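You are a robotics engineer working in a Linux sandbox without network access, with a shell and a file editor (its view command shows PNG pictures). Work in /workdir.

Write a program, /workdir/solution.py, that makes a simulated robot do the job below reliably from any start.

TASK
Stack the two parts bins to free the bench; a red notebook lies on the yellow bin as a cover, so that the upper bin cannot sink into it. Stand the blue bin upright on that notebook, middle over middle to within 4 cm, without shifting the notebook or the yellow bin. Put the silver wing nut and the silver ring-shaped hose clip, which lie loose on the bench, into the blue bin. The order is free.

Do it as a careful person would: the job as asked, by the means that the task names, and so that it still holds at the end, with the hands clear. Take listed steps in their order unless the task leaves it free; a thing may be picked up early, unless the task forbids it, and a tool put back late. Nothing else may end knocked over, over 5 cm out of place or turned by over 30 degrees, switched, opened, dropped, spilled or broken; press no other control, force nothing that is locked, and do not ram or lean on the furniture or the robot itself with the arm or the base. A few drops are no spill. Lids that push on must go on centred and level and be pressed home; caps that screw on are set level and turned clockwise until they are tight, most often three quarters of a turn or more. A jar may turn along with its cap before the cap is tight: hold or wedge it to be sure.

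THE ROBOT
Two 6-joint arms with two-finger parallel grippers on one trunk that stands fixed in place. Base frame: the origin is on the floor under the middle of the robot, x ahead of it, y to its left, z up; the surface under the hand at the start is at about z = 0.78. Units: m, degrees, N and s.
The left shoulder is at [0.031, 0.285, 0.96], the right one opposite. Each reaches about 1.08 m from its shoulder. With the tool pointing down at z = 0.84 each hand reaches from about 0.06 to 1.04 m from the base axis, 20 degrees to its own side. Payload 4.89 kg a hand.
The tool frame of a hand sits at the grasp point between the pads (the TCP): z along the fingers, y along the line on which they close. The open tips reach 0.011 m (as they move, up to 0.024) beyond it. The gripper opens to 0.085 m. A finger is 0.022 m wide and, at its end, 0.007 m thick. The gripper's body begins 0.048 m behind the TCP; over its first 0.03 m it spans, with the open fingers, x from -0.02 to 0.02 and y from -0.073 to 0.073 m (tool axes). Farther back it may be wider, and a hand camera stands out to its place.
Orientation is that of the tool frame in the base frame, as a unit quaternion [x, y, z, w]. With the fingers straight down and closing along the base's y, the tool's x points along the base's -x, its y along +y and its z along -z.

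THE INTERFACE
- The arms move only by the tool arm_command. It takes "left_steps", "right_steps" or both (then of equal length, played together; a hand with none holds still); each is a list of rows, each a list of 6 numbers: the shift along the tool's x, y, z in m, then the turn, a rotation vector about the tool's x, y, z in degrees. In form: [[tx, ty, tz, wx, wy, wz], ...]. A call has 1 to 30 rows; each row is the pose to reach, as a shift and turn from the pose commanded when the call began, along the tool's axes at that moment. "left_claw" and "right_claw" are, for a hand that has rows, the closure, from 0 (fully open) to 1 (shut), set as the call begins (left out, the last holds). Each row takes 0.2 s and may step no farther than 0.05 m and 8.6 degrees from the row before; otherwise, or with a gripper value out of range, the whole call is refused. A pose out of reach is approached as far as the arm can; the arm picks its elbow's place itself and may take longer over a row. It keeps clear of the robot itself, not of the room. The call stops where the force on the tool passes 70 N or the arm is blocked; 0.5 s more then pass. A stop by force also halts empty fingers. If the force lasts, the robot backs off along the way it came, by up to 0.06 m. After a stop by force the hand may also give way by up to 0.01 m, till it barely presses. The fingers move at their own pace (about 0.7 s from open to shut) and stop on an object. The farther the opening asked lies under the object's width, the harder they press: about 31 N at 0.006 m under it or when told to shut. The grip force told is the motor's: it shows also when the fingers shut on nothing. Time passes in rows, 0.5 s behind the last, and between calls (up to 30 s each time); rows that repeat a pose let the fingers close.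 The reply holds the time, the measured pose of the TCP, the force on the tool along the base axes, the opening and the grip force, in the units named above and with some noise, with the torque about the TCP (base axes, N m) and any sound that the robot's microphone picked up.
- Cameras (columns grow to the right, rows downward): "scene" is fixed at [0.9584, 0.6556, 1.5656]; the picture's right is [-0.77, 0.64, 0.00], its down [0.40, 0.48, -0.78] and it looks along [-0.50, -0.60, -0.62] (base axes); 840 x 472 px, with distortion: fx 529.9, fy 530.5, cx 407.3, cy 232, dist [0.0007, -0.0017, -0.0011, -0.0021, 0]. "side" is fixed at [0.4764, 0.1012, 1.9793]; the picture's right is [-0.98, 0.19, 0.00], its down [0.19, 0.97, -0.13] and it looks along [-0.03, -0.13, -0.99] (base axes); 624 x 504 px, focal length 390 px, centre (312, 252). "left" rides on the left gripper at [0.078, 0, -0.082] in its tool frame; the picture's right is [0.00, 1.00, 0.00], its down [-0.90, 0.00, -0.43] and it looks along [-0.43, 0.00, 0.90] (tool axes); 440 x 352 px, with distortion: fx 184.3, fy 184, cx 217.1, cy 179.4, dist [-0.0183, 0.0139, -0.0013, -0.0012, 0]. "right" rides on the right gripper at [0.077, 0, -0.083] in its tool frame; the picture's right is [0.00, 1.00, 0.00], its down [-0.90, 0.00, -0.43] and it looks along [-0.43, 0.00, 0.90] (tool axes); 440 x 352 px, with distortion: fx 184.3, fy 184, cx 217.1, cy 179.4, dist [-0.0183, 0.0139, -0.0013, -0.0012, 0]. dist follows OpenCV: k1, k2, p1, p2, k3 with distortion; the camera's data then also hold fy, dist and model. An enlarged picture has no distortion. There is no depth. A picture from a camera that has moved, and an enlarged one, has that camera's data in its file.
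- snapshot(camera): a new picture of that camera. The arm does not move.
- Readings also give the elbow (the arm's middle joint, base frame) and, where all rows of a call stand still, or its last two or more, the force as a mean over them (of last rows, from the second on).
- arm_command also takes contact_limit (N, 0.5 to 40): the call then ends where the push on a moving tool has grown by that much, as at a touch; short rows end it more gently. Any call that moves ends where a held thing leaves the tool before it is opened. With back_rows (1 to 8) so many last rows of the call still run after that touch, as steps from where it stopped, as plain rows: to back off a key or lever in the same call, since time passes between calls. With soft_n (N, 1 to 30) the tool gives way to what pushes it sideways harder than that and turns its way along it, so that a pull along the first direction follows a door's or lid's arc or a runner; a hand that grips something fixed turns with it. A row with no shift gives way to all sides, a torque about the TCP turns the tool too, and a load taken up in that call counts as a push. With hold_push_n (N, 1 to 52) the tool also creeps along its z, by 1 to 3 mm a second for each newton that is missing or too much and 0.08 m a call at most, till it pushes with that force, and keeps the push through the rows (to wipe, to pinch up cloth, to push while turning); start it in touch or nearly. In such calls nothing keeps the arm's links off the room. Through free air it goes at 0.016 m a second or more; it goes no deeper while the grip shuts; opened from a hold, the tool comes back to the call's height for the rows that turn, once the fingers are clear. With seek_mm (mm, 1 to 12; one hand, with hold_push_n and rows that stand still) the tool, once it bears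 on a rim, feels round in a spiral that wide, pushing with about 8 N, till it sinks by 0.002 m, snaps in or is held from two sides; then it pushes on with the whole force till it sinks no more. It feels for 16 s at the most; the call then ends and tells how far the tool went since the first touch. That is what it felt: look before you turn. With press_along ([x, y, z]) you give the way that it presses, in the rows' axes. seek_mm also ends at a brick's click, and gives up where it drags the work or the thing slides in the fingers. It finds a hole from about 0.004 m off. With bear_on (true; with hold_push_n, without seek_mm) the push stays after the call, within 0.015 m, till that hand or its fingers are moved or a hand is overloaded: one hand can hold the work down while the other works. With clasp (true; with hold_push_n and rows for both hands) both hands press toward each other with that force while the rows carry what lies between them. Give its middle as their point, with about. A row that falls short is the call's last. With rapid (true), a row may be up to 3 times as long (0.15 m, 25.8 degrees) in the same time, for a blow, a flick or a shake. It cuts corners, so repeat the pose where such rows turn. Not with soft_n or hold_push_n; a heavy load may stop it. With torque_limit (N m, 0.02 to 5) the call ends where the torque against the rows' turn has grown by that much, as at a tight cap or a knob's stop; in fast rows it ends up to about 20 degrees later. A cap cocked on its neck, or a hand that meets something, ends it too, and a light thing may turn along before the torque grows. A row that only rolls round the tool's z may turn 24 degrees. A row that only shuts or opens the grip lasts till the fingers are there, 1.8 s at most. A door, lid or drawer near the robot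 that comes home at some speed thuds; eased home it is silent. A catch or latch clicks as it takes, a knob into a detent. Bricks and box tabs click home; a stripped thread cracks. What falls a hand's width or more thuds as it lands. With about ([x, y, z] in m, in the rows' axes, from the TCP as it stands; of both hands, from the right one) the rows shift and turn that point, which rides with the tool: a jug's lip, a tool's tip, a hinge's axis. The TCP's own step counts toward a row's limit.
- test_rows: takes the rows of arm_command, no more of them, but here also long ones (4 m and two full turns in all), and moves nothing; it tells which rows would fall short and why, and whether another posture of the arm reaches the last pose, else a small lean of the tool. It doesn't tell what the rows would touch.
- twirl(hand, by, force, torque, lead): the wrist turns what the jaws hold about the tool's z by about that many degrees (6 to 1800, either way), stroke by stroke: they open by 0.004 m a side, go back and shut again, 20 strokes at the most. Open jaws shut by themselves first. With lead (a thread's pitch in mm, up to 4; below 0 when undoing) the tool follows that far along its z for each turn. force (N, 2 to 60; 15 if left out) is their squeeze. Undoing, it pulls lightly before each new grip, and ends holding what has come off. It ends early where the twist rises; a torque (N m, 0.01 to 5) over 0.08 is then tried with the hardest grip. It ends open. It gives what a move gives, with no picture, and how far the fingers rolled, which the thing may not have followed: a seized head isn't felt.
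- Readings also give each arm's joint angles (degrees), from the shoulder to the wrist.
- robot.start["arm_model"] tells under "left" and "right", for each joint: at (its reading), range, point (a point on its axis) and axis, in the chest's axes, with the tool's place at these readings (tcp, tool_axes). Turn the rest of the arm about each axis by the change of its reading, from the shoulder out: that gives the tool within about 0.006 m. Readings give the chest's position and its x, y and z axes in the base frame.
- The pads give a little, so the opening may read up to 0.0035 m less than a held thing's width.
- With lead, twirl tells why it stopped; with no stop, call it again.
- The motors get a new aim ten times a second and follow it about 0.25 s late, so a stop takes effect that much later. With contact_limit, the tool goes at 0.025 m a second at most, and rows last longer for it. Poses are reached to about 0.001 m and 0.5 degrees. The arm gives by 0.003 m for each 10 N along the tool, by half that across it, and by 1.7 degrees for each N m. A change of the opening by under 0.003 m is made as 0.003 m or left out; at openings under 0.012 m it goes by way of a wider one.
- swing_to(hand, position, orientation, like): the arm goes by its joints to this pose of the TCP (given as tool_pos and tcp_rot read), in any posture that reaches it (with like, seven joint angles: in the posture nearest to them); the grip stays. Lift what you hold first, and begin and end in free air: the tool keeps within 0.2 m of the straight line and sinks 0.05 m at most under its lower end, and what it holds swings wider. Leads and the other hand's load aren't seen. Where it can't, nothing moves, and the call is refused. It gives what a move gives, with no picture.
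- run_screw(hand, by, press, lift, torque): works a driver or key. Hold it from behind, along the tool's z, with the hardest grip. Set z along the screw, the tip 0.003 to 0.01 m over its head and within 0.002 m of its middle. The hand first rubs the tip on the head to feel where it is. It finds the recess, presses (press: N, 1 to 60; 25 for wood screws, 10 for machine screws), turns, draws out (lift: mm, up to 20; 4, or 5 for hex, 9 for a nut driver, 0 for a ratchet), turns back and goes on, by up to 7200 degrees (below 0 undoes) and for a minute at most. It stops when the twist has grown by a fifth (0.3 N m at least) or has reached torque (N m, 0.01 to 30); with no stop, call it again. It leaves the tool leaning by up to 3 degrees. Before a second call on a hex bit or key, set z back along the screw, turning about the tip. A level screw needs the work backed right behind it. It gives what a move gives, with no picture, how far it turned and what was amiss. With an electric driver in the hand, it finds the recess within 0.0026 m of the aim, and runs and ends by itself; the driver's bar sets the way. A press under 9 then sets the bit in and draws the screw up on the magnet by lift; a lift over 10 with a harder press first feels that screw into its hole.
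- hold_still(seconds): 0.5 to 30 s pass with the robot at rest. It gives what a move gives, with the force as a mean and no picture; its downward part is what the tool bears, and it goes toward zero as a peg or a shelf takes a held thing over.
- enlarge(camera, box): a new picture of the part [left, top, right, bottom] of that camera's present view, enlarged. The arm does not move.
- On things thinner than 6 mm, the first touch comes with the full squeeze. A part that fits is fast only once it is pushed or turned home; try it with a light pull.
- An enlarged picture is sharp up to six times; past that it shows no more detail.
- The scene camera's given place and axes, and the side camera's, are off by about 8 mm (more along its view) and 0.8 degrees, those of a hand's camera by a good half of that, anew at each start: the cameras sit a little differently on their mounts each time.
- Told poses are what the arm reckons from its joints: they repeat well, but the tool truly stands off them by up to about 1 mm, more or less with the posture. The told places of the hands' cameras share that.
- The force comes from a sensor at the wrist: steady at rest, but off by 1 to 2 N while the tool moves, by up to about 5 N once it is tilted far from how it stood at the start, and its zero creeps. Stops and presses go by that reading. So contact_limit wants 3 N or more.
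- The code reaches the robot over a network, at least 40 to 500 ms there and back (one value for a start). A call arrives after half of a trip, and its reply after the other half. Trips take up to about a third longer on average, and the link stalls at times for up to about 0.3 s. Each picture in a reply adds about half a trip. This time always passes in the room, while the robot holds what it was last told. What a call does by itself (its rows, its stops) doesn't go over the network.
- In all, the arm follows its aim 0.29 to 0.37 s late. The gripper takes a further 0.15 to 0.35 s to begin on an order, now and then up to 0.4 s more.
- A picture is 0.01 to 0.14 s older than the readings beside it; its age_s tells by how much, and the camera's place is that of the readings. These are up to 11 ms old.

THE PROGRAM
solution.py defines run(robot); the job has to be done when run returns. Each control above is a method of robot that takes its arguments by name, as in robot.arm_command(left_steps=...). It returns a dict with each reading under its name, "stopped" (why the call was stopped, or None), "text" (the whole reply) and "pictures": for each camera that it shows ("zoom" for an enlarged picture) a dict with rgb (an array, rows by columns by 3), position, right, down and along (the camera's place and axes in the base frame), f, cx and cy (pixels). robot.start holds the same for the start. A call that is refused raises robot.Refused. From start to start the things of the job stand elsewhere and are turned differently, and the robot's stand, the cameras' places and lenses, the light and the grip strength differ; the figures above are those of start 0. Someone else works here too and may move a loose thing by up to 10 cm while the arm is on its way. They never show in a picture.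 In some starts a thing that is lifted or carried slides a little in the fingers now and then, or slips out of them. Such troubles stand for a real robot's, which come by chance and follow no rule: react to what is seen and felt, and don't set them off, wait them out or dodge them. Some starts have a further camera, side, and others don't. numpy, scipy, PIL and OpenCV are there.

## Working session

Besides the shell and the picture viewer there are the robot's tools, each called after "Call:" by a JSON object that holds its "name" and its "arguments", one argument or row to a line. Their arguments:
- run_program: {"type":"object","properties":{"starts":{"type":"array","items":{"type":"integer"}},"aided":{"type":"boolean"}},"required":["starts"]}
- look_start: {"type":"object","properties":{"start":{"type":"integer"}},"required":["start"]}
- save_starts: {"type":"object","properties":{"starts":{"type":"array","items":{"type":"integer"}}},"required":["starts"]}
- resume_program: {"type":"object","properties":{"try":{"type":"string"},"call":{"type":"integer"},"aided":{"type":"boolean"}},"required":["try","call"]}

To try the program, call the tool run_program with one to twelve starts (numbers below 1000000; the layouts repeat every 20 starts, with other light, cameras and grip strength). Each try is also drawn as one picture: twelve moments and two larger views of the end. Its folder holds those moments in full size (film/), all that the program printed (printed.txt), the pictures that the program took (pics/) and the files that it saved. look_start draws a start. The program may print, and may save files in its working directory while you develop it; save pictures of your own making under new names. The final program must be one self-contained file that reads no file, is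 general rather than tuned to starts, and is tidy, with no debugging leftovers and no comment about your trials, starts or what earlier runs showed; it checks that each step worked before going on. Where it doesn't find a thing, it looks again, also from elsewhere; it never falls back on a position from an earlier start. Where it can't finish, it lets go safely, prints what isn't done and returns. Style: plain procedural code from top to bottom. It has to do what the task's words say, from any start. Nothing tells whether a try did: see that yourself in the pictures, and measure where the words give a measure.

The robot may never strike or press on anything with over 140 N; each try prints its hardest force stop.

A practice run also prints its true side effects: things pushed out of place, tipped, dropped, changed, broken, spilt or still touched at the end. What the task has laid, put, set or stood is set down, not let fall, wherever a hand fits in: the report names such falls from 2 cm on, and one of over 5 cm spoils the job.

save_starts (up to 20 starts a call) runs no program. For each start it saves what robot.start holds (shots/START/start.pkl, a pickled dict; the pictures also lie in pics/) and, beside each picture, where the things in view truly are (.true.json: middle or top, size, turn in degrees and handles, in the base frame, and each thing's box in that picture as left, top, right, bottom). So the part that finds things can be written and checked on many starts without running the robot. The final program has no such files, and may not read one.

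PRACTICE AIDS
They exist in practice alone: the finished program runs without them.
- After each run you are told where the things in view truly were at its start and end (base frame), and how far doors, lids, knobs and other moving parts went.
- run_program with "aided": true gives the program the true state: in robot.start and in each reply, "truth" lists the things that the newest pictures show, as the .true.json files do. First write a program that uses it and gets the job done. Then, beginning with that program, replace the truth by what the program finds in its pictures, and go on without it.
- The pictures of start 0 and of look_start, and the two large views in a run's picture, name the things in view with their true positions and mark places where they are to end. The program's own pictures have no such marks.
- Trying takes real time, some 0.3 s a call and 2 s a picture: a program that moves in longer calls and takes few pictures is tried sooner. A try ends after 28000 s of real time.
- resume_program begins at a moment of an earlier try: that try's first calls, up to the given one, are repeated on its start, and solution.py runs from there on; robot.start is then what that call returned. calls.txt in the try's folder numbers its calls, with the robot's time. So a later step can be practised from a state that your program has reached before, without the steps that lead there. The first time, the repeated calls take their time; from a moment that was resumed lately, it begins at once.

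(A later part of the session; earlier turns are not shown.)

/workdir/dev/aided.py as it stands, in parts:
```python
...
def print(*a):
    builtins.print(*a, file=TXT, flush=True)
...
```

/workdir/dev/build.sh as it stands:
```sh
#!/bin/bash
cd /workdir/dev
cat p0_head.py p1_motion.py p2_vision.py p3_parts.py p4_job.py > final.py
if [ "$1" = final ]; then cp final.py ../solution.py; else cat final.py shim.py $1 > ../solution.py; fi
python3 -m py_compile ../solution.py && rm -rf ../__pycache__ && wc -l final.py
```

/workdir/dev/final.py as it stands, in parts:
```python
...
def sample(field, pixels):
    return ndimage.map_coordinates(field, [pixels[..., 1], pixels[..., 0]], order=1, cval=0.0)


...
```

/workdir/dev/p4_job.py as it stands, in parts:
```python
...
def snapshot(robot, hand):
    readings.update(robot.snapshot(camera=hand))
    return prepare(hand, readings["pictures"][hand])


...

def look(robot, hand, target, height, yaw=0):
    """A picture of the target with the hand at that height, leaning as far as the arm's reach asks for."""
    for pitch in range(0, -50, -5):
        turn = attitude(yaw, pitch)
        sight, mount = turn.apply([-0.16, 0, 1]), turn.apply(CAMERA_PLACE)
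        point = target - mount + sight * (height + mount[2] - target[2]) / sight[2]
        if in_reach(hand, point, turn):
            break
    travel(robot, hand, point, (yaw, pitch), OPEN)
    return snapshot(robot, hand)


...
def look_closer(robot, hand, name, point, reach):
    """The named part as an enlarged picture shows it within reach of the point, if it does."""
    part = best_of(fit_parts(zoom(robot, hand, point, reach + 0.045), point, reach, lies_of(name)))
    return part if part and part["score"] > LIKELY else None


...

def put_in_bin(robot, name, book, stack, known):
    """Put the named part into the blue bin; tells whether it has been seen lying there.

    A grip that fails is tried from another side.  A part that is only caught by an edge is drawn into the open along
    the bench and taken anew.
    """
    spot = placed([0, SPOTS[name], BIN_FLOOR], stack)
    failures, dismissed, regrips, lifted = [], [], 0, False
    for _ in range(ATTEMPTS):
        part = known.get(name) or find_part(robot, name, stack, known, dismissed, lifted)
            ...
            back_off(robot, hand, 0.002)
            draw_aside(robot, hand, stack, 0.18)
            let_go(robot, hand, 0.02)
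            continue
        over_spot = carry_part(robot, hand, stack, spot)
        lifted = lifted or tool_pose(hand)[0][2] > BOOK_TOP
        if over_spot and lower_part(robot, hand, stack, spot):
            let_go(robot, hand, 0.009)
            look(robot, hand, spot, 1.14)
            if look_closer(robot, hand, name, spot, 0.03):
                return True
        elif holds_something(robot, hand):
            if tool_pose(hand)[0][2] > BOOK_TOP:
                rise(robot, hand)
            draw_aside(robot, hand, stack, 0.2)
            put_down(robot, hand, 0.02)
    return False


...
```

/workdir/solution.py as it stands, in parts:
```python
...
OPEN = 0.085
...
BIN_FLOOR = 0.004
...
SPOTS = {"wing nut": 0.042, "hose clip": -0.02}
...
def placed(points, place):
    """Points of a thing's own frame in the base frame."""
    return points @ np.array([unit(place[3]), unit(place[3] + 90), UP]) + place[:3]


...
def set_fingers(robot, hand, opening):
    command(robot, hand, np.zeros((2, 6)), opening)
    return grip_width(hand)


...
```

```bash
cd /workdir && cat dev/p2*.py
```

```text
# ---------------------------------------------------------------- pictures

def project(pic, points):
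    seen = (np.asarray(points) - pic["position"]) @ pic["axes"].T
    return seen[..., :2] / np.maximum(seen[..., 2:], 0.005) * pic["focal"] + pic["centre"]


def on_plane(pic, pixels, z):
    flat = (np.asarray(pixels, float) - pic["centre"]) / pic["focal"]
    rays = flat @ pic["axes"][:2] + pic["axes"][2]
    return pic["position"] + rays * (z - pic["position"][2]) / np.minimum(rays[..., 2:], -1e-3)


def sample(field, pixels):
    return ndimage.map_coordinates(field, [pixels[..., 1], pixels[..., 0]], order=1, cval=0.0)


def paint(canvas, pixels, value=1):
    hull = cv2.convexHull(np.clip(np.round(pixels * 16), -1e6, 1e6).astype(np.int32))
    cv2.fillConvexPoly(canvas, hull, value, cv2.LINE_8, 4)


def remounted(pic, change):
    """The same picture with its camera shifted (m) and turned (rad) along its own axes."""
    return dict(pic, position=pic["position"] + change[:3] @ pic["axes"],
                axes=Rotation.from_rotvec(change[3:]).as_matrix() @ pic["axes"])


def hide(pic, blocks):
    """Mark what these convex blocks cover in the picture as not seen."""
    hidden = np.zeros(pic["clear"].shape, np.uint8)
    for points in blocks:
        paint(hidden, project(pic, points))
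    pic["clear"] *= 1 - cv2.dilate(hidden, np.ones((9, 9), np.uint8))
    return pic


def prepare(hand, raw):
    """A hand camera's picture without distortion, with the corrected camera pose and a mask of the clear view."""
    image = np.asarray(raw["rgb"], np.float32)
    focal = np.array([raw["f"], raw.get("fy", raw["f"])], float)
    centre = np.array([raw["cx"], raw["cy"]], float) - 0.5
    if "dist" in raw:
        matrix = np.array([[focal[0], 0, centre[0]], [0, focal[1], centre[1]], [0, 0, 1]])
        maps = cv2.initUndistortRectifyMap(matrix, np.array(raw["dist"], float), None, matrix, image.shape[1::-1],
                                           cv2.CV_32FC1)
        image = cv2.remap(image, *maps, cv2.INTER_CUBIC, borderMode=cv2.BORDER_REPLICATE).clip(0, 255)
    pic = {"image": image, "focal": focal, "centre": centre, "clear": np.ones(image.shape[:2], np.float32),
           "position": np.array(raw["position"], float),
           "axes": np.array([raw["right"], raw["down"], raw["along"]], float)}
    mount = mounts.setdefault(hand, {"change": np.zeros(6), "views": []})
    position, turn = tool_pose(hand)
    if "dist" in raw and grip_width(hand) > OPEN - 0.001:
        mount["views"].append(dict(pic, position=turn.inv().apply(pic["position"] - position),
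                                   axes=turn.inv().apply(pic["axes"])))
        mount["change"] = calibrate(mount["views"][-8:])
    gripper = [turn.apply(points) + position for points in hand_blocks(grip_width(hand))]
    return hide(remounted(pic, mount["change"]), gripper)


def nearest_fall(field, pixels, normals, reach):
    """Along each normal, the place where the field falls most steeply, and the size of that fall."""
    steps = np.arange(-reach - 1.5, reach + 1.6, 0.5)
    profile = sample(field, pixels[:, None] + steps[None, :, None] * normals[:, None])
    fall = profile[:, :-4] - profile[:, 4:]
    rows, best = np.arange(len(fall)), fall[:, 1:-1].argmax(1) + 1
    before, peak, after = fall[rows, best - 1], fall[rows, best], fall[rows, best + 1]
    offset = steps[best + 2] + np.clip(0.25 * (after - before) / np.maximum(2 * peak - before - after, 1e-6), -0.5, 0.5)
    return pixels + offset[:, None] * normals, peak


def edge_points(start, end, count):
    return start + np.linspace(0.06, 0.94, count)[:, None] * (np.asarray(end) - start)


def calibrate(views):
    """How a hand camera truly sits on its mount, from where it sees the edges of the open finger pads."""
    view = dict(views[0], **{key: np.mean([v[key] for v in views], 0) for key in ("position", "axes")})
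    dark = -np.log(np.mean([v["image"].mean(2) / v["image"].mean() for v in views], 0) + 0.2)
    points, normals = [], []
    for side in (1, -1):
        y, tip = side * OPEN / 2, finger_reach(OPEN)
        for end in ([0.011, y, tip], [-0.011, y, tip - 0.034]):
            line = edge_points(np.array([-0.011, y, tip]), end, 20)
            along = project(view, line[-1]) - project(view, line[0])
            normal = np.array([along[1], -along[0]]) / np.linalg.norm(along)
            points.append(line)
            normals.append(np.tile(-side * np.sign(normal[0]) * normal, (len(line), 1)))
    points, normals = np.vstack(points), np.vstack(normals)
    shifts = np.mgrid[-12:13, -12:13, -12:13].reshape(3, -1).T * 0.0012
    pixels = project(view, points[::3] - (shifts @ view["axes"])[:, None])
    falls = sample(dark, pixels - 1.5 * normals[::3]) - sample(dark, pixels + 1.5 * normals[::3])
    change = np.r_[shifts[np.sqrt(falls.clip(0, 1)).mean(1).argmax()], 0, 0, 0]
    spread = np.array([0.005] * 3 + [0.005] * 3)
    for reach in (3, 2, 2):
        found, fall = nearest_fall(dark, project(remounted(view, change), points), normals, reach)
        weight = np.clip(fall / 0.2, 0, 1)

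        def misses(guess):
            return weight * ((project(remounted(view, guess), points) - found) * normals).sum(1)

        change = least_squares(lambda c: np.r_[misses(c), 1.5 * c / spread], change, loss="soft_l1", x_scale=spread).x
    return change


# ---------------------------------------------------------------- finding the notebook and the blue bin

def blueness(image):
    red, _, blue = cv2.split(image)
    return (blue - red) / (blue + red + 10)


def redness(image):
    red, green, blue = cv2.split(image)
    return (red - green - np.abs(green - blue)) / (red + green + 10)


def bin_faces():
    (x, y), top, post = BIN_HALF, BIN_HEIGHT, BIN_HALF[0] - 0.01
    walls = [(-x, -y, -x, y, top), (x, -y, x, y, top), (-x, y, x, y, top),
             (-x, -y, x, -y, BIN_FRONT), (-x, -y, -post, -y, top), (post, -y, x, -y, top)]
    faces = [np.array([[ax, ay, 0], [bx, by, 0], [bx, by, z], [ax, ay, z]]) for ax, ay, bx, by, z in walls]
    return faces + [flat_face(BIN_HALF)]


def flat_face(half):
    return np.array([[-1, -1, 0], [1, -1, 0], [1, 1, 0], [-1, 1, 0]]) * np.r_[half, 0]


def outline(pic, faces, place):
    """The model's points that lie on its visible silhouette, their outward normals, and the silhouette itself."""
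    covered = np.zeros(pic["clear"].shape, np.float32)
    points, normals = [], []
    for face in faces:
        corners = project(pic, placed(face, place))
        paint(covered, corners)
        for k in range(len(face)):
            line = edge_points(face[k - 1], face[k], int(np.linalg.norm(face[k] - face[k - 1]) / 0.005) + 1)
            along = corners[k] - corners[k - 1]
            normal = np.array([along[1], -along[0]]) / (np.linalg.norm(along) + 1e-9)
            points += [line, line]
            normals += [np.tile(normal, (len(line), 1)), np.tile(-normal, (len(line), 1))]
    points, normals = np.vstack(points), np.vstack(normals)
    pixels = project(pic, placed(points, place))
    keep = (sample(covered, pixels + 1.5 * normals) < 0.3) & (sample(covered, pixels - 2 * normals) > 0.7)
    for step in (-4, 4):
        keep &= sample(pic["clear"], pixels + step * normals) > 0.99
    return points[keep], normals[keep], covered * pic["clear"]


def fit_outline(pic, field, faces, place):
    """Shift and turn a model on its level till its silhouette meets the edges of a colour field.

    Gives the place and a score: the share of the silhouette's edge that is met, less the share of its area that lacks
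    the colour.  Blur moves a colour's edge inward, so that inset (pixels) is fitted along.
    """
    inset = 0.0
    for reach in (12, 8, 5, 3, 2):
        points, normals, covered = outline(pic, faces, place)
        if len(points) < 25:
            return place, 0.0
        expected = project(pic, placed(points, place)) - inset * normals
        found, fall = nearest_fall(field.clip(-0.1, 0.4), expected, normals, reach)
        weight = np.clip(fall / 0.08, 0, 1)

        def stepped(step):
            return place + [step[0] / 1000, step[1] / 1000, 0, step[2]]

        def misses(step):
            return ((project(pic, placed(points, stepped(step))) - found) * normals).sum(1) - step[3]

        step = least_squares(lambda s: np.r_[weight * misses(s), 0.05 * s[:3]], np.zeros(4), loss="cauchy",
                             f_scale=reach / 3, bounds=([-np.inf] * 3 + [-1], [np.inf] * 3 + [3])).x
        met = np.mean((np.abs(misses(step)) < 2) & (weight > 0.4))
        place, inset = stepped(step), step[3]
    return place, met - (covered * (field < 0.08)).sum() / covered.sum()


def rectangle_guesses(pic, field, half, z):
    """Where a level rectangle of the field's colour may lie at height z, as (x, y, yaw)."""
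    cell = 0.008
    xs, ys = np.mgrid[0.15:1.1:cell, -0.95:0.95:cell]
    pixels = project(pic, np.dstack([xs, ys, np.full(xs.shape, z)]))
    votes = np.float32(sample(pic["clear"], pixels) * np.clip((sample(field, pixels) - 0.12) / 0.06, -1, 1))
    offsets = np.dstack([*np.mgrid[-22:23, -22:23] * cell, np.zeros((45, 45))])
    yaws, scores = np.arange(0, 180, 6), []
    for yaw in yaws:
        beyond = (np.abs(local(offsets, np.array([0, 0, 0, yaw]))[..., :2]) - half).max(2)
        inside, around = beyond < 0, (beyond > 0) & (beyond < 0.03)
        scores.append(cv2.filter2D(votes, -1, np.float32(inside / inside.sum() - 0.5 * around / around.sum())))
    best, turn = np.max(scores, 0), np.argmax(scores, 0)
    peaks = zip(*np.nonzero((best == ndimage.maximum_filter(best, 7)) & (best > 0.3)))
    return [(xs[peak], ys[peak], yaws[turn[peak]]) for peak in sorted(peaks, key=lambda peak: -best[peak])[:4]]


def best_fit(pic, field, faces, guesses):
    """The place that fits best, starting from each guess; between equal fits the earlier guess wins."""
    best, least = None, 0.55
    for guess in guesses:
        place, score = fit_outline(pic, field, faces, np.array(guess, float))
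        if score > least:
            best, least = place, score + 0.03
    return best


def spot_notebook(pic):
    """The notebook: its red cover, and the spiral that sticks out along the more ragged of the two long edges."""
    field = redness(pic["image"])
    guesses = [(x, y, BOOK_TOP, yaw) for x, y, yaw in rectangle_guesses(pic, field, BOOK_HALF, BOOK_TOP)]
    cover = best_fit(pic, field, [flat_face(BOOK_HALF)], guesses)
    if cover is None:
        return None
    strip = block(np.linspace(0.069, 0.077, 5), np.linspace(-0.09, 0.09, 61), (0,))
    side = max((1, -1), key=lambda side: np.abs(np.diff(
        sample(pic["image"][..., 1], project(pic, placed(side * strip, cover))).reshape(5, -1))).mean())
    return np.r_[placed([side * 0.004, 0, 0], cover), cover[3]]


def spot_bin(pic, level=BENCH, hints=()):
    """The blue bin standing at that level; its open front is on the side of its own -y."""
    field = blueness(pic["image"])
    guesses = [(x, y, level, yaw + turn) for x, y, yaw in rectangle_guesses(pic, field, BIN_HALF, level + 0.1)
               for turn in (0, 180)]
    return best_fit(pic, field, bin_faces(), [*hints, *guesses])


def follow_bin(pic, place, slides=(0,)):
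    """The blue bin, if it stands close to that place or has slid from it by about so much along its length."""
    guesses = [np.r_[placed([0, slide, 0], place), place[3]] for slide in slides]
    return best_fit(pic, blueness(pic["image"]), bin_faces(), guesses)
```

```bash
cd /workdir && cat dev/p3_parts.py dev/p1_motion.py
```

```text
# ---------------------------------------------------------------- finding the wing nut and the hose clip

def nut_pieces():
    """The wing nut as convex pieces with a shade each; its wings spread along x."""
    lens = np.vstack([disc(1, 0), disc(0.7, 1), disc(0.7, -1)])[:, [0, 2, 1]] * [0.0095, 0.001, 0.0036]
    wing = Rotation.from_euler("y", -49, degrees=True).apply(lens) + [0.0115, 0, 0.0117]
    foot, top = disc(0.0074, 0), disc(0.0061, 0.0087)
    hub = [(np.vstack([foot, top]), 85), (top, 160), (foot, 160), (disc(0.0038, 0.009), 0), (disc(0.0038, -0.0003), 0)]
    return hub + [(wing, 105), (wing * [-1, 1, 1], 105)]


def band_pieces():
    """The hose clip's band as convex pieces with a shade each."""
    rims = np.stack([disc(0.0205, z, 32) for z in (0.001, 0.0105)], 1)
    return [(np.vstack([rims[k - 1], rims[k]]), 90) for k in range(32)]


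def tipped(pieces, axis, angle, z=0.0):
    """The pieces turned about that axis, with their lowest point at z."""
    turn = Rotation.from_euler(axis, angle, degrees=True)
    pieces = [(turn.apply(points - 0.005 * UP), shade) for points, shade in pieces]
    lowest = min(points[:, 2].min() for points, _ in pieces)
    return [(points + (z - lowest) * UP, shade) for points, shade in pieces]


# The ways a part can lie.  "pieces", "yaws", "size" and "crisp" serve to find it.  For a grip whose closing line is
# GRIP_ANGLES off the part's x, "costs" tell how poor it is and "openings" how wide the fingers come down; a sound grip
# closes to within "widths", with the finger tips at the height "tips".
GRIP_ANGLES = (0, 10, 30, 50, 60, 90)
UPRIGHT_NUT = {"name": "wing nut", "pieces": nut_pieces(), "yaws": range(0, 180, 15), "size": 0.024,
               "crisp": 0.0, "widths": (0.011, 0.0145), "tips": 0.0015,
               "costs": (6, 7, 10, 6, 2.5, 0), "openings": (0.058, 0.058, 0.056, 0.048, 0.04, 0.034)}
INVERTED_NUT = dict(UPRIGHT_NUT, pieces=tipped(nut_pieces(), "x", 180))
LEANING_NUT = dict(UPRIGHT_NUT, pieces=tipped(nut_pieces(), "y", 50), yaws=range(0, 360, 15), size=0.027)
FALLEN_NUT = {"name": "wing nut", "pieces": tipped(nut_pieces(), "x", 114), "yaws": range(0, 360, 15), "size": 0.024,
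              "crisp": 0.0, "widths": (0.014, 0.02), "tips": -0.0005,
              "costs": (8, 9, 10, 6, 3, 0), "openings": (0.058, 0.058, 0.058, 0.055, 0.05, 0.044)}
SIDELONG_NUT = dict(FALLEN_NUT, pieces=tipped(nut_pieces(), "x", 90), tips=0.0005)
FLAT_CLIP = {"name": "hose clip", "pieces": band_pieces(), "yaws": (0,), "size": 0.028,
             "crisp": 0.8, "widths": (0.038, 0.045), "tips": 0.0015,
             "costs": (0, 0.2, 0.8, 3, 6, 3), "openings": (0.066, 0.066, 0.066, 0.072, 0.076, 0.074)}
STANDING_CLIP = {"name": "hose clip", "pieces": tipped(band_pieces(), "x", 90, 0.005), "yaws": range(0, 180, 10),
                 "size": 0.045, "crisp": 0.0, "widths": (0.038, 0.052), "tips": 0.003,
                 "costs": (0, 1.5, 7, 10, 10, 8), "openings": (0.072, 0.072, 0.072, 0.066, 0.06, 0.04)}
LIES = (UPRIGHT_NUT, FALLEN_NUT, SIDELONG_NUT, INVERTED_NUT, LEANING_NUT, FLAT_CLIP, STANDING_CLIP)

# Scores of a fit: enough to follow a part, to look closer, to try it if nothing better turns up, and to take it.
TRACE, FAINT, LIKELY, SURE = 0.24, 0.3, 0.37, 0.43


def edge_field(image, faint, crisp=0.0):
    """Edges as vectors at twice their angle, so that both polarities count alike.

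    Those above `faint` are about 1 long; `crisp` is the share by which soft edges, as of shadows, are taken out.
    """
    light = cv2.GaussianBlur(np.log(image + 20), (0, 0), 0.7)
    light -= crisp * cv2.GaussianBlur(light, (0, 0), 3)
    dx, dy = (cv2.Sobel(light, -1, *order, scale=1 / 8) for order in ((1, 0), (0, 1)))
    xx, yy, xy = (part if part.ndim == 2 else part.mean(2) for part in (dx * dx, dy * dy, dx * dy))
    return cv2.GaussianBlur(cv2.merge([xx - yy, 2 * xy]) / (xx + yy + faint ** 2)[..., None], (0, 0), 0.7)


def close_up(pic, point, scale, half, crisp=0.0):
    """The edges that the picture's camera would see if aimed at the point, at `scale` pixels to the metre."""
    distance = np.linalg.norm(point - pic["position"])
    along = (point - pic["position"]) / distance
    right = np.cross(pic["axes"][1], along)
    right /= np.linalg.norm(right)
    size = int(half * scale)
    view = {"position": pic["position"], "axes": np.array([right, np.cross(along, right), along]),
            "focal": scale * distance, "centre": np.array([size, size]), "scale": scale, "crisp": crisp}
    flat = np.dstack(np.meshgrid(*[np.arange(-size, size + 1) / view["focal"]] * 2))
    pixels = np.float32(project(pic, pic["position"] + flat @ view["axes"][:2] + along))
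    blur = 0.4 * np.sqrt(max((pic["focal"][0] / view["focal"]) ** 2 - 1, 0.01))
    image = cv2.remap(cv2.GaussianBlur(pic["image"], (0, 0), blur), pixels, None, cv2.INTER_CUBIC,
                      borderMode=cv2.BORDER_REPLICATE).clip(0, 255)
    view["clear"] = cv2.remap(pic["clear"], pixels, None, cv2.INTER_LINEAR)
    view["edges"] = edge_field(image, 0.03, crisp) * view["clear"][..., None]
    view["energy"] = (view["edges"] ** 2).sum(2)
    view["colour"] = np.ptp(image, axis=2) / (image.max(2) + 10)
    return view


def draw(view, pieces, place, size):
    """The model as the view would show it, in a square of that half size round the view's middle."""
    canvas = np.full((6 * size + 3, 6 * size + 3), 255, np.uint8)
    points = placed(np.vstack([points for points, _ in pieces]), place)
    ends = np.cumsum([len(points) for points, _ in pieces])[:-1]
    pixels = np.split((project(view, points) - view["centre"] + size) * 3 + 1, ends)
    depths = [part.mean() for part in np.split(points @ view["axes"][2], ends)]
    for k in np.argsort(depths)[::-1]:
        paint(canvas, pixels[k], pieces[k][1])
    return np.float32(cv2.resize(canvas, (2 * size + 1,) * 2, interpolation=cv2.INTER_AREA))


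def match(view, lie, point, yaw):
    """Where in the view a part with that yaw fits best, scored by the correlation of its edges with the view's."""
    size = int(lie["size"] * view["scale"])
    drawn = draw(view, lie["pieces"], np.r_[point, yaw], size)
    edges = edge_field(drawn, 0.04, view["crisp"])
    margin = (2 * int(0.003 * view["scale"]) + 1,) * 2
    near = cv2.dilate(np.float32(drawn < 250), cv2.getStructuringElement(cv2.MORPH_ELLIPSE, margin))
    own = (edges ** 2).sum()
    energy = cv2.matchTemplate(view["energy"], near, cv2.TM_CCORR).clip(0)
    scores = cv2.matchTemplate(view["edges"], edges, cv2.TM_CCORR) / np.sqrt(own * (energy + 0.1 * own))
    _, score, _, corner = cv2.minMaxLoc(scores)
    return {"lie": lie, "place": np.r_[on_plane(view, np.add(corner, size), point[2]), yaw], "score": score}


def best_of(parts):
    return max(parts, key=lambda part: part["score"], default=None)


def screw_yaw(view, centre):
    """The direction of the hose clip's screw: its housing is the spot outside the band that has the most edges."""
    housing = block(np.linspace(-0.007, 0.007, 8), (-0.0225, -0.024, -0.0255), (0.011,))
    return max(range(0, 360, 5),
               key=lambda yaw: sample(view["energy"], project(view, placed(housing, np.r_[centre, yaw]))).sum())


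def refine(pic, part, reach):
    """The part as a fine fit finds it within reach of where it is thought to lie."""
    lie, centre = part["lie"], part["place"][:3]
    view = close_up(pic, centre, 2200, lie["size"] + reach, lie["crisp"])
    if lie is FLAT_CLIP:
        part = match(view, lie, centre, 0)
        part["place"][3] = screw_yaw(view, part["place"][:3])
        return part
    for step in (8, 4, 2):
        part = best_of(match(view, lie, centre, part["place"][3] + turn) for turn in (-step, 0, step))
    return part


def standing_out(pic, point):
    """How clearly something small and shiny lies alone at the point, in whatever pose; 0 if nothing does."""
    view = close_up(pic, point + 0.005 * UP, 1500, 0.044, 0.8)
    radius = np.hypot(*(np.indices(view["clear"].shape) - view["centre"][0])) / view["scale"]
    edges = np.sqrt(view["energy"])
    around = (edges + 0.3 * (1 - view["clear"]))[(radius > 0.031) & (radius < 0.044)]
    return max(0, edges[radius < 0.012].mean() - 2.5 * around.mean() - 0.25)


def vetted(pic, part):
    """The part with a score that also asks for both its ends to show, for plain ground round it and for no colour."""
    lie, place = part["lie"], part["place"]
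    view = close_up(pic, place[:3], 2200, lie["size"] + 0.007)
    drawn = draw(view, lie["pieces"], place, view["centre"][0])
    edges = edge_field(drawn, 0.04)
    own, met = (edges ** 2).sum(2), (edges * view["edges"]).sum(2)
    lengthwise = project(view, place[:3] + 0.01 * unit(place[3])) - view["centre"]
    along = np.argwhere(own > 0.02)[:, ::-1] @ lengthwise
    ends = min(met[own > 0.02][end].sum() / own[own > 0.02][end].sum()
               for end in (along < np.quantile(along, 0.27), along > np.quantile(along, 0.73)))
    around = np.abs(ndimage.distance_transform_edt(drawn > 250) / view["scale"] - 0.008) < 0.004
    clutter = np.sqrt(view["energy"][around]).mean() - np.linalg.norm(view["edges"][around].mean(0))
    colour = view["colour"][drawn < 200].mean() - view["colour"][around].mean()
    alone = standing_out(pic, place[:3]) if place[2] < BOOK_TOP else 0
    return dict(part, score=0.8 * part["score"] + 0.2 * ends + 1.5 * alone - 0.3 * clutter - max(0, colour - 0.15))


def fit_parts(pic, point, reach, lies):
    """The parts of these lies that may be within reach of the point: a rough search, then a fine fit of its finds.

    Seen edge on, a standing clip looks like any straight edge, so it counts only where its ring is seen open.
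    """
    parts = []
    for lie in lies:
        view = close_up(pic, point, 1000, lie["size"] + reach, lie["crisp"])
        rough = best_of(match(view, lie, point, yaw) for yaw in lie["yaws"]
                        if lie is not STANDING_CLIP or abs(view["axes"][2] @ unit(yaw + 90)) > 0.33)
        if rough and rough["score"] > 0.35:
            parts.append(vetted(pic, refine(pic, rough, 0.003)))
    return parts


def busy_spots(pic, level):
    """The points of that level where the picture has edges of many directions close together."""
    edges = edge_field(pic["image"], 0.05) * pic["clear"][..., None]
    middle = on_plane(pic, np.array(pic["clear"].shape[::-1]) / 2, level)
    scale = pic["focal"][0] / np.linalg.norm(middle - pic["position"])
    busy = (cv2.GaussianBlur(np.linalg.norm(edges, axis=2), (0, 0), 0.005 * scale)
            - np.linalg.norm(cv2.GaussianBlur(edges, (0, 0), 0.005 * scale), axis=2))
    inner = ndimage.minimum_filter(np.ones(busy.shape), 2 * int(0.02 * scale) + 1, mode="constant")
    peaks = zip(*np.nonzero((busy == ndimage.maximum_filter(busy, 2 * int(0.012 * scale) + 1)) & (inner * busy > 0.06)))
    return [at_height(on_plane(pic, peak[::-1], level + 0.008), level)
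            for peak in sorted(peaks, key=lambda peak: -busy[peak])[:16]]


def distinct(parts):
    """The parts from the best down, without those that lie on a better one."""
    kept = []
    for part in sorted(parts, key=lambda part: -part["score"]):
        if all(apart(part["place"], other["place"]) > 0.03 for other in kept):
            kept.append(part)
    return kept


# ---------------------------------------------------------------- moving

def command(robot, hand, rows, opening=None, **limits):
    order = {hand + "_steps": [[float(value) for value in row] for row in rows]}
    if opening is not None:
        order[hand + "_claw"] = float(np.clip(1 - opening / OPEN, 0, 1))
    readings.update(robot.arm_command(**order, **limits))
    return readings["stopped"]


def set_fingers(robot, hand, opening):
    command(robot, hand, np.zeros((2, 6)), opening)
    return grip_width(hand)


def holds_something(robot, hand):
    return set_fingers(robot, hand, 0) > 0.0015


def felt_torque(robot, hand):
    """The torque about the line on which the fingers close, with the hand at rest."""
    command(robot, hand, np.zeros((3, 6)))
    return tool_pose(hand)[1].apply([0, 1, 0]) @ readings[hand + "_torque"]


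def move(robot, hand, point, angles=None, opening=None, step=0.045, pivot=(0, 0, 0), **limits):
    """Move the tool to the point and attitude, easing in and out; tells whether it got there.

    The pivot, a point of the tool frame, goes in a straight line.
    """
    position, turn = tool_pose(hand)
    first = (turn * FINGERS_DOWN).as_euler("ZYX", degrees=True)
    first[0] = wrap(first[0], neutral_yaw(hand, position))
    last = first if angles is None else np.array([wrap(angles[0], neutral_yaw(hand, point)), angles[1], 0])
    start, end = position + turn.apply(pivot), point + attitude(*last).apply(pivot)
    swing = np.abs(last - first).sum()
    least = max((np.linalg.norm(end - start) + np.radians(swing) * np.linalg.norm(pivot)) / step, swing / 7.5, 0.1)
    legs = int(np.ceil(least / 20))
    count = int(np.ceil(1.25 * least / legs))
    speeds = np.minimum(np.minimum(np.arange(1, count + 1), np.arange(count, 0, -1)), max(1, count / 5))
    for leg in range(legs):
        position, turn = tool_pose(hand)
        rows = []
        for share in (leg + np.cumsum(speeds) / speeds.sum()) / legs:
            aim_turn = attitude(*(first + share * (last - first)))
            aim = start + share * (end - start) - aim_turn.apply(pivot)
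            rows.append(np.r_[turn.inv().apply(aim - position), (turn.inv() * aim_turn).as_rotvec(degrees=True)])
        if command(robot, hand, rows, opening, **limits):
            return False
        allowed = 0.004 + 0.03 * np.linalg.norm(aim - position)
        position, turn = tool_pose(hand)
        if np.linalg.norm(aim - position) > allowed or np.degrees((turn.inv() * aim_turn).magnitude()) > 3:
            return False
    return True


def rise(robot, hand, z=TRAVEL_HEIGHT, **options):
    position = tool_pose(hand)[0]
    return position[2] > z - 0.005 or move(robot, hand, at_height(position, z), **options)


def back_off(robot, hand, distance, **options):
    position, turn = tool_pose(hand)
    return move(robot, hand, position - distance * turn.apply(UP), **options)


def park(robot, hand):
    if np.linalg.norm(tool_pose(hand)[0] - PARKED[hand]) > 0.01:
        rise(robot, hand)
        move(robot, hand, PARKED[hand], (0, 0), OPEN)


def travel(robot, hand, point, angles, opening):
    """Take an empty hand over the top of everything and feel its way down to the point; the other hand makes room."""
    park(robot, OTHER[hand])
    rise(robot, hand)
    return (move(robot, hand, at_height(point, max(point[2], TRAVEL_HEIGHT)), angles, opening)
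            and (point[2] >= TRAVEL_HEIGHT or move(robot, hand, point, angles, contact_limit=6)))


def let_go(robot, hand, by):
    """Open the fingers by so much and draw the hand straight up."""
    set_fingers(robot, hand, grip_width(hand) + by)
    rise(robot, hand, step=0.025)


def put_down(robot, hand, by):
    """Lower what the hand holds till it rests on something, and leave it there."""
    move(robot, hand, at_height(tool_pose(hand)[0], BENCH + 0.015), contact_limit=5)
    let_go(robot, hand, by)
```

```bash
cd /workdir && cat dev/shim.py; echo -----; cat dev/t44.py; echo -----; cat dev/x_resume.py; echo ----; cat runs/027_start13012/pics/195_zoom.json; cat runs/027_start13012/pics/194_left.json
```

```text
# ================================================================ development shim
import pickle, time, builtins, traceback
_TXT = open('log.txt', 'w'); _LOG = []; _TRUTH = {}; _DEPTH = [0]; _STACK = []
np.set_printoptions(precision=4, suppress=True, linewidth=250)
def _say(*a): builtins.print('%6.1f' % readings.get('t', 0), ' ' * _DEPTH[0], *a, file=_TXT, flush=True)
def _fmt(v):
    if isinstance(v, dict) and 'lie' in v:
        k = [i for i, l in enumerate(LIES) if l is v['lie']][0]
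        t = _TRUTH.get(v['lie']['name']); e = ''
        if t: e = ' err %.1f' % (1000 * apart(np.array(t['centre']) + (0.0035 * unit(t['yaw'] + 90) if v['lie']['name'] == 'hose clip' else 0), v['place']))
        return '<%s%d %.2f %s%s>' % (v['lie']['name'][:4], k, v['score'], np.round(v['place'], 3), e)
    if isinstance(v, dict): return '{}'
    if isinstance(v, (list, tuple)): return '(' + ' '.join(_fmt(x) for x in v[:6]) + ')'
    if isinstance(v, (float, np.floating)): return '%.4g' % v
    if isinstance(v, (np.ndarray, str, bool, np.bool_, int)) or v is None: return str(v)
    return '.'
def _trace(name, pre=False):
    f = globals()[name]
    def g(*a, **k):
        if pre: _say('>', name, *[_fmt(x) for x in a[1:4]])
        _DEPTH[0] += 1; _STACK.append(name)
        try: r = f(*a, **k)
        finally: _DEPTH[0] -= 1; _STACK.pop()
        _say(name, '=', _fmt(r) if name != 'look' else (tool_pose(a[1])[0], readings[a[1] + '_joint angles']))
        return r
    globals()[name] = g
for _n in 'find_notebook survey find_bin_on_notebook hover_over_wall move_bin find_part hover_over_part pick_part carry_part lower_part put_in_bin scan_bench scan_bin'.split(): _trace(_n, True)
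for _n in 'spot_bin spot_notebook follow_bin plan_bin_grip plan_grasp look_closer set_fingers look felt_torque'.split(): _trace(_n)
_fit_parts = fit_parts
def fit_parts(pic, point, reach, lies):
    r = _fit_parts(pic, point, reach, lies)
    if _STACK[-1:] == ['look_closer']: _say('fits', _fmt(r))
    return r
_refine = refine
def refine(pic, part, reach):
    r = _refine(pic, part, reach)
    if _STACK[-1:] in (['pick_part'], ['hover_over_part']): _say('follow', _fmt(r))
    return r
_best_fit = best_fit
def best_fit(pic, field, faces, guesses):
    r = _best_fit(pic, field, faces, guesses)
    if r is not None:
        t = _TRUTH.get('notebook' if len(faces) == 1 else 'bin of washers')
        _say('outline score %.2f' % fit_outline(pic, field, faces, r)[1], 'err' if t else '', np.round(1000 * (r[:2] - t['centre'][:2]), 1) if t else '')
    return r
_move = move
def move(robot, hand, point, *a, **k):
    r = _move(robot, hand, point, *a, **k)
    if not r: _say('MOVE SHORT', hand, np.round(point, 4), tool_pose(hand)[0], (readings['stopped'] or 'no stop')[:90], 'w', grip_width(hand), 'g', readings[hand + '_finger_force'], 'F', readings[hand + '_force'], readings[hand + '_torque'])
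    return r
_prepare = prepare
def prepare(hand, raw):
    for t in readings.get('truth', []):
        o = _TRUTH.get(t['name'])
        if t['name'] in ('wing nut', 'hose clip', 'bin of washers', 'notebook') and o and (np.linalg.norm(np.subtract(o['centre'], t['centre'])) > 0.004 or abs(o['tilt'] - t['tilt']) > 3): _say('TRUTH', t['name'], t['centre'], t['yaw'], t['tilt'])
        _TRUTH[t['name']] = t
    _LOG.append(dict(tag='/'.join(_STACK), cam=raw, hand=hand, pos=readings[hand + '_tool_pos'], rot=readings[hand + '_tcp_rot'], w=grip_width(hand), truth=dict(_TRUTH), t=readings['t']))
    return _prepare(hand, raw)
_run = run
def run(robot):
    try: _run(robot)
    except Exception: _say(traceback.format_exc()); raise
    finally:
        _say('END', {h: np.round(m['change'] * 1000, 1) for h, m in mounts.items()}, 'cpu', time.process_time()); pickle.dump(_LOG, open('log.pkl', 'wb'))
-----
import pickle,numpy as np,cv2
exec(open('final.py').read())
S=pickle.load(open('/tmp/scan.pkl','rb')); C=pickle.load(open('/tmp/C.pkl','rb'))
for c in C:
    s=S[c['i']]; pic=dict(s['pic'],image=np.float32(s['pic']['image']),clear=np.float32(s['pic']['clear']))
    c['al']=standing_out(pic,c['place'][:3]) if c['tag']=='scan_bench' else 0; c['new']=c['score']+1.5*c['al']
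N=[c for c in C if c['lie']<5 and c['tag']=='scan_bench']
T=[c for c in N if c['true']=='wing nut']
print('true bonus median',np.median([c['al'] for c in T])*1.5,'share',np.mean([c['al']>0.05 for c in T]))
for c in sorted(T,key=lambda c:c['new'])[:6]: print('T',c['run'],c['t'],c['lie'],c['tilt'],'%.2f -> %.2f'%(c['score'],c['new']))
for c in T:
    if c['tilt']==50: print('odd','%.2f -> %.2f'%(c['score'],c['new']))
for c in sorted([c for c in C if (c['true'] is None or (c['true']=='wing nut')!=(c['lie']<5)) and c['al']>0],key=lambda c:-c['new'])[:10]: print('F',c['run'],c['t'],c['lie'],c['true'],'%.2f -> %.2f'%(c['score'],c['new']),c['place'].round(2)[:2])
B=[c for c in C if c['tag']=='scan_bin' and c['true'] is None]
print('bin false',[(round(c['score'],2),c['lie']) for c in sorted(B,key=lambda c:-c['score'])[:6]])
-----

def do_job(robot, undone):
    for hand in SIDE:
        set_fingers(robot, hand, OPEN); snapshot(robot, hand)
    book = np.array([0.6818, -0.0009, 0.918, 89.8749]); stack = np.array([0.6787, -0.0037, 0.918, 90.2085])
    if put_in_bin(robot, "wing nut", book, stack, {}): del undone["wing nut"]
----
{"position": [0.5165, -0.0061, 1.2235], "right": [0.0009, 1.0, 0.0007], "down": [0.9016, -0.0011, 0.4324], "along": [0.4324, 0.0002, -0.9016], "f": 835.3, "cx": 238.0, "cy": 425.2, "age_s": 0.047}{"position": [0.5166, -0.0061, 1.2234], "right": [0.0009, 1.0, 0.0009], "down": [0.9017, -0.0012, 0.4322], "along": [0.4322, 0.0004, -0.9017], "f": 184.3, "cx": 217.1, "cy": 179.4, "fy": 184.0, "dist": [-0.0183, 0.0139, -0.0013, -0.0012, 0], "model": "radial", "age_s": 0.047}
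```

```bash
cd /workdir && python3 - <<'E'
from PIL import Image, ImageDraw
items=[("15014",n) for n in "039_left 069_left 077_zoom 097_zoom 101_zoom 104_left 114_zoom 143_zoom 153_left 185_left".split()]+[("20019",n) for n in "051_zoom 053_zoom".split()]
W,H=400,320
im=Image.new("RGB",(W*4,H*3))
for i,(s,n) in enumerate(items):
    p=Image.open(f"runs/027_start{s}/pics/{n}.png").convert("RGB").resize((W,H))
    ImageDraw.Draw(p).text((4,4),s+" "+n,fill=(255,255,0))
    im.paste(p,((i%4)*W,(i//4)*H))
im.save("/tmp/m4.png")
E
```

```text
(no output)
```

View /tmp/m4.png

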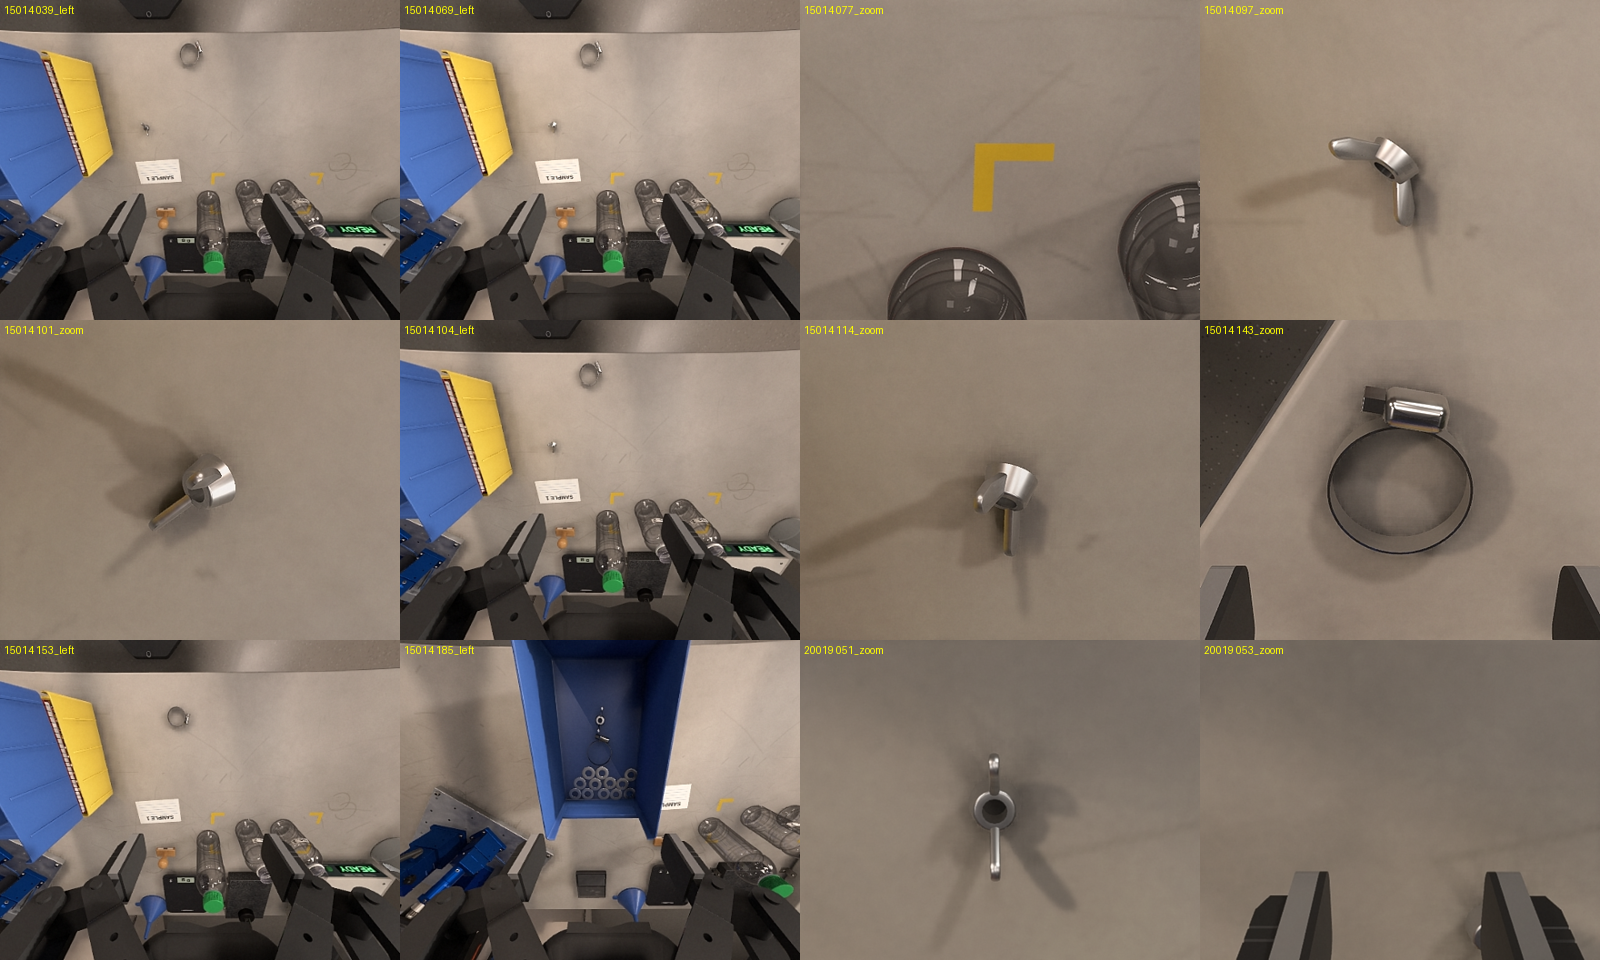

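```bash
cd /workdir && cp solution.py dev/solution_v1.py && python3 - <<'E'
p='dev/p4_job.py'
s=open(p).read()
old='''def look(robot, hand, target, height, yaw=0):
    """A picture of the target with the hand at that height, leaning as far as the arm's reach asks for."""
    for pitch in range(0, -50, -5):
'''
new='''def look(robot, hand, target, height, yaw=0, lean=0):
    """A picture of the target with the hand at that height, leaning by so much or as far as its reach asks for."""
    for pitch in range(-lean, -50, -5):
'''
assert old in s; s=s.replace(old,new)
old='''            look(robot, hand, spot, 1.14)
            if look_closer(robot, hand, name, spot, 0.03):
                return True
'''
new='''            if seen_in_bin(robot, hand, name, spot):
                return True
'''
assert old in s; s=s.replace(old,new)
old='''def put_in_bin(robot, name, book, stack, known):
'''
new='''def seen_in_bin(robot, hand, name, spot):
    """Whether the named part shows at that spot of the bin's floor, from above or else at a slant."""
    for lean in (0, 20):
        look(robot, hand, spot, 1.14, lean=lean)
        if look_closer(robot, hand, name, spot, 0.03):
            return True
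    return False


'''+old
s=s.replace(old,new)
open(p,'w').write(s)
E
cat > dev/x_resume2.py <<'E'

def do_job(robot, undone):
    set_fingers(robot, "left", OPEN); snapshot(robot, "left")
    stack = np.array([0.585, -0.003, 0.918, -90.0])
    clip, nut = (placed([0, SPOTS[n], BIN_FLOOR], stack) for n in ("hose clip", "wing nut"))
    print("clip at its spot", seen_in_bin(robot, "left", "hose clip", clip))
    print("nut at the clip's spot (none there)", seen_in_bin(robot, "left", "wing nut", clip))
    print("clip at the nut's spot (none there)", seen_in_bin(robot, "left", "hose clip", nut))
    print("nut at its spot", seen_in_bin(robot, "left", "wing nut", nut))
E
dev/build.sh x_resume2.py
```

```text
1097 final.py
```

Call:
{"name": "resume_program", "arguments": {
  "try": "027_start13012",
  "call": 156
}}

```text
start 13012: the program ran to its end; ended at 427 s after 24 calls; force stops 0; side effects: none; picture: runs/028_start13012/film.png
truly, at the start (base frame, m): bin of washers middle [0.646, -0.213, 0.842], turned -76.0 degrees; notebook middle [0.58, 0.0, 0.911], turned -90.0 degrees; wing nut middle [0.518, 0.154, 0.79], turned -158.0 degrees; hose clip middle [0.627, 0.197, 0.786], turned -133.0 degrees; washer middle [0.543, -0.207, 0.785], turned 114.0 degrees; washer middle [0.537, -0.183, 0.785], turned -89.0 degrees; washer middle [0.55, -0.236, 0.785], turned -13.0 degrees; washer middle [0.561, -0.19, 0.785], turned -126.0 degrees; washer middle [0.566, -0.216, 0.785], turned 81.0 degrees; washer middle [0.583, -0.199, 0.785], turned -23.0 degrees; washer middle [0.556, -0.259, 0.785], turned 155.0 degrees; washer middle [0.574, -0.242, 0.785], turned 73.0 degrees; washer middle [0.589, -0.223, 0.785], turned -139.0 degrees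; washer middle [0.58, -0.266, 0.785], turned -106.0 degrees; washer middle [0.563, -0.284, 0.785], turned 30.0 degrees; washer middle [0.598, -0.283, 0.785], turned 50.0 degrees
truly, at the end (base frame, m): bin of washers middle [0.585, -0.003, 0.98], turned -90.0 degrees; notebook middle [0.58, 0.0, 0.911], turned -90.0 degrees; wing nut middle [0.624, -0.004, 0.931], turned -21.0 degrees; hose clip middle [0.563, -0.015, 0.946], turned -90.0 degrees; clamp lever middle [0.824, -0.445, 0.954], turned to 0.0 degrees (shut 0.0, open 75.0)
truly, parts that move: clamp lever turns from 0 (shut) to 75 (open) degrees: 0 at the start, 0 to 0 on the way, 0 at the end; front hold-down finger turns from 0 (shut) to 80 (open) degrees: 0 at the start, 0 to 0 on the way, 0 at the end; front probe tip slides from 0 (shut) to 4 (open) mm: 3.2 at the start, 3.2 to 3.2 on the way, 3.2 at the end; black star knob turns from 0 (shut) to 270 (open) degrees: 0 at the start, 0 to 0 on the way, 0 at the end
clip at its spot True
nut at the clip's spot (none there) False
clip at the nut's spot (none there) False
nut at its spot True
Not done: the blue bin has not been seen standing on the middle of the notebook.
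Not done: the wing nut has not been seen lying in the blue bin.
Not done: the hose clip has not been seen lying in the blue bin.
```

```bash
cd /workdir && cut -c1-260 runs/028_start13012/log.txt; dev/build.sh final; md5sum solution.py; diff dev/solution_v1.py solution.py; awk 'length>120' solution.py | wc -l; grep -n -i -E "truth|open\(|pickle|import os|shim|debug" solution.py
```

```text
 397.0  set_fingers = 0.0852
 399.2  look = (array([ 0.5935, -0.0031,  1.1408]), [27.1, 24.6, 0.0, 60.1, 84.8, 90.2, 27.1])
 399.2   fits ()
 399.2  look_closer = None
 402.5  look = (array([ 0.5162, -0.0032,  1.1399]), [34.9, 8.6, 0.0, 87.4, 112.5, 101.3, 33.3])
 402.5   fits (<hose5 0.17 [  0.583  -0.016   0.922 275.   ]> <hose6 0.50 [ 0.566 -0.016  0.922 90.   ]>)
 402.5  look_closer = <hose6 0.50 [ 0.566 -0.016  0.922 90.   ]>
 406.0  look = (array([ 0.5936, -0.0033,  1.1403]), [27.0, 24.5, 0.0, 60.4, 85.1, 89.9, 27.0])
 406.0   fits (<wing0 0.27 [  0.573  -0.011   0.922 131.   ]> <wing1 0.17 [  0.543  -0.007   0.922 242.   ]> <wing2 0.14 [  0.582  -0.025   0.922 215.   ]> <wing3 0.24 [  0.572  -0.01    0.922 124.   ]> <wing4 0.21 [  0.572  -0.013   0.922 120.   ]>)
 406.0  look_closer = None
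 409.9  look = (array([ 0.5165, -0.0024,  1.1397]), [34.6, 8.6, 0.0, 87.3, 112.1, 100.9, 33.1])
 409.9   fits (<wing0 0.16 [ 0.565 -0.015  0.922 58.   ]> <wing1 0.20 [ 0.57  -0.015  0.922 90.   ]> <wing2 0.24 [0.581 0.009 0.922 2.   ]> <wing3 0.17 [  0.559  -0.015   0.922 105.   ]> <wing4 0.28 [ 0.592 -0.014  0.922  8.   ]>)
 409.9  look_closer = None
 413.8  look = (array([ 0.6564, -0.0035,  1.1408]), [24.8, 33.0, 0.0, 47.4, 80.6, 90.1, 24.7])
 413.8   fits ()
 413.8  look_closer = None
 416.9  look = (array([ 0.5777, -0.0031,  1.1398]), [31.4, 14.5, 0.0, 80.4, 112.0, 100.3, 29.9])
 416.9   fits ()
 416.9  look_closer = None
 420.5  look = (array([ 0.6558, -0.0026,  1.1401]), [24.8, 32.8, 0.0, 47.7, 80.8, 90.1, 24.7])
 420.5   fits (<wing0 0.61 [  0.625  -0.006   0.922 159.   ]> <wing1 0.11 [  0.629   0.008   0.922 -10.   ]> <wing3 0.44 [  0.622  -0.005   0.922 165.   ]> <wing4 0.27 [ 0.629 -0.004  0.922  8.   ]>)
 420.5  look_closer = <wing0 0.61 [  0.625  -0.006   0.922 159.   ]>
 426.3  END {'left': array([ 5.9, -1.5,  5. ,  0. ,  0. ,  1. ])} cpu 4.515264793
1097 final.py
99b167d8b3e444c0959b1caccf21d614  solution.py
702,704c702,704
< def look(robot, hand, target, height, yaw=0):
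<     """A picture of the target with the hand at that height, leaning as far as the arm's reach asks for."""
<     for pitch in range(0, -50, -5):
---
> def look(robot, hand, target, height, yaw=0, lean=0):
>     """A picture of the target with the hand at that height, leaning by so much or as far as its reach asks for."""
>     for pitch in range(-lean, -50, -5):
1005a1006,1014
> def seen_in_bin(robot, hand, name, spot):
>     """Whether the named part shows at that spot of the bin's floor, from above or else at a slant."""
>     for lean in (0, 20):
>         look(robot, hand, spot, 1.14, lean=lean)
>         if look_closer(robot, hand, name, spot, 0.03):
>             return True
>     return False
> 
> 
1045,1046c1054
<             look(robot, hand, spot, 1.14)
<             if look_closer(robot, hand, name, spot, 0.03):
---
>             if seen_in_bin(robot, hand, name, spot):
0
```

```bash
cd /workdir && python3 -c "
import random
l=random.sample(range(20),20)
s=[20*random.randrange(1500,49000)+k for k in l]
print(s[:10]);print(s[10:])"
```

```text
[240108, 72049, 455926, 83978, 695510, 402881, 533852, 653634, 180473, 184235]
[312607, 803365, 843942, 184156, 959543, 745071, 55544, 516419, 974717, 112260]
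```

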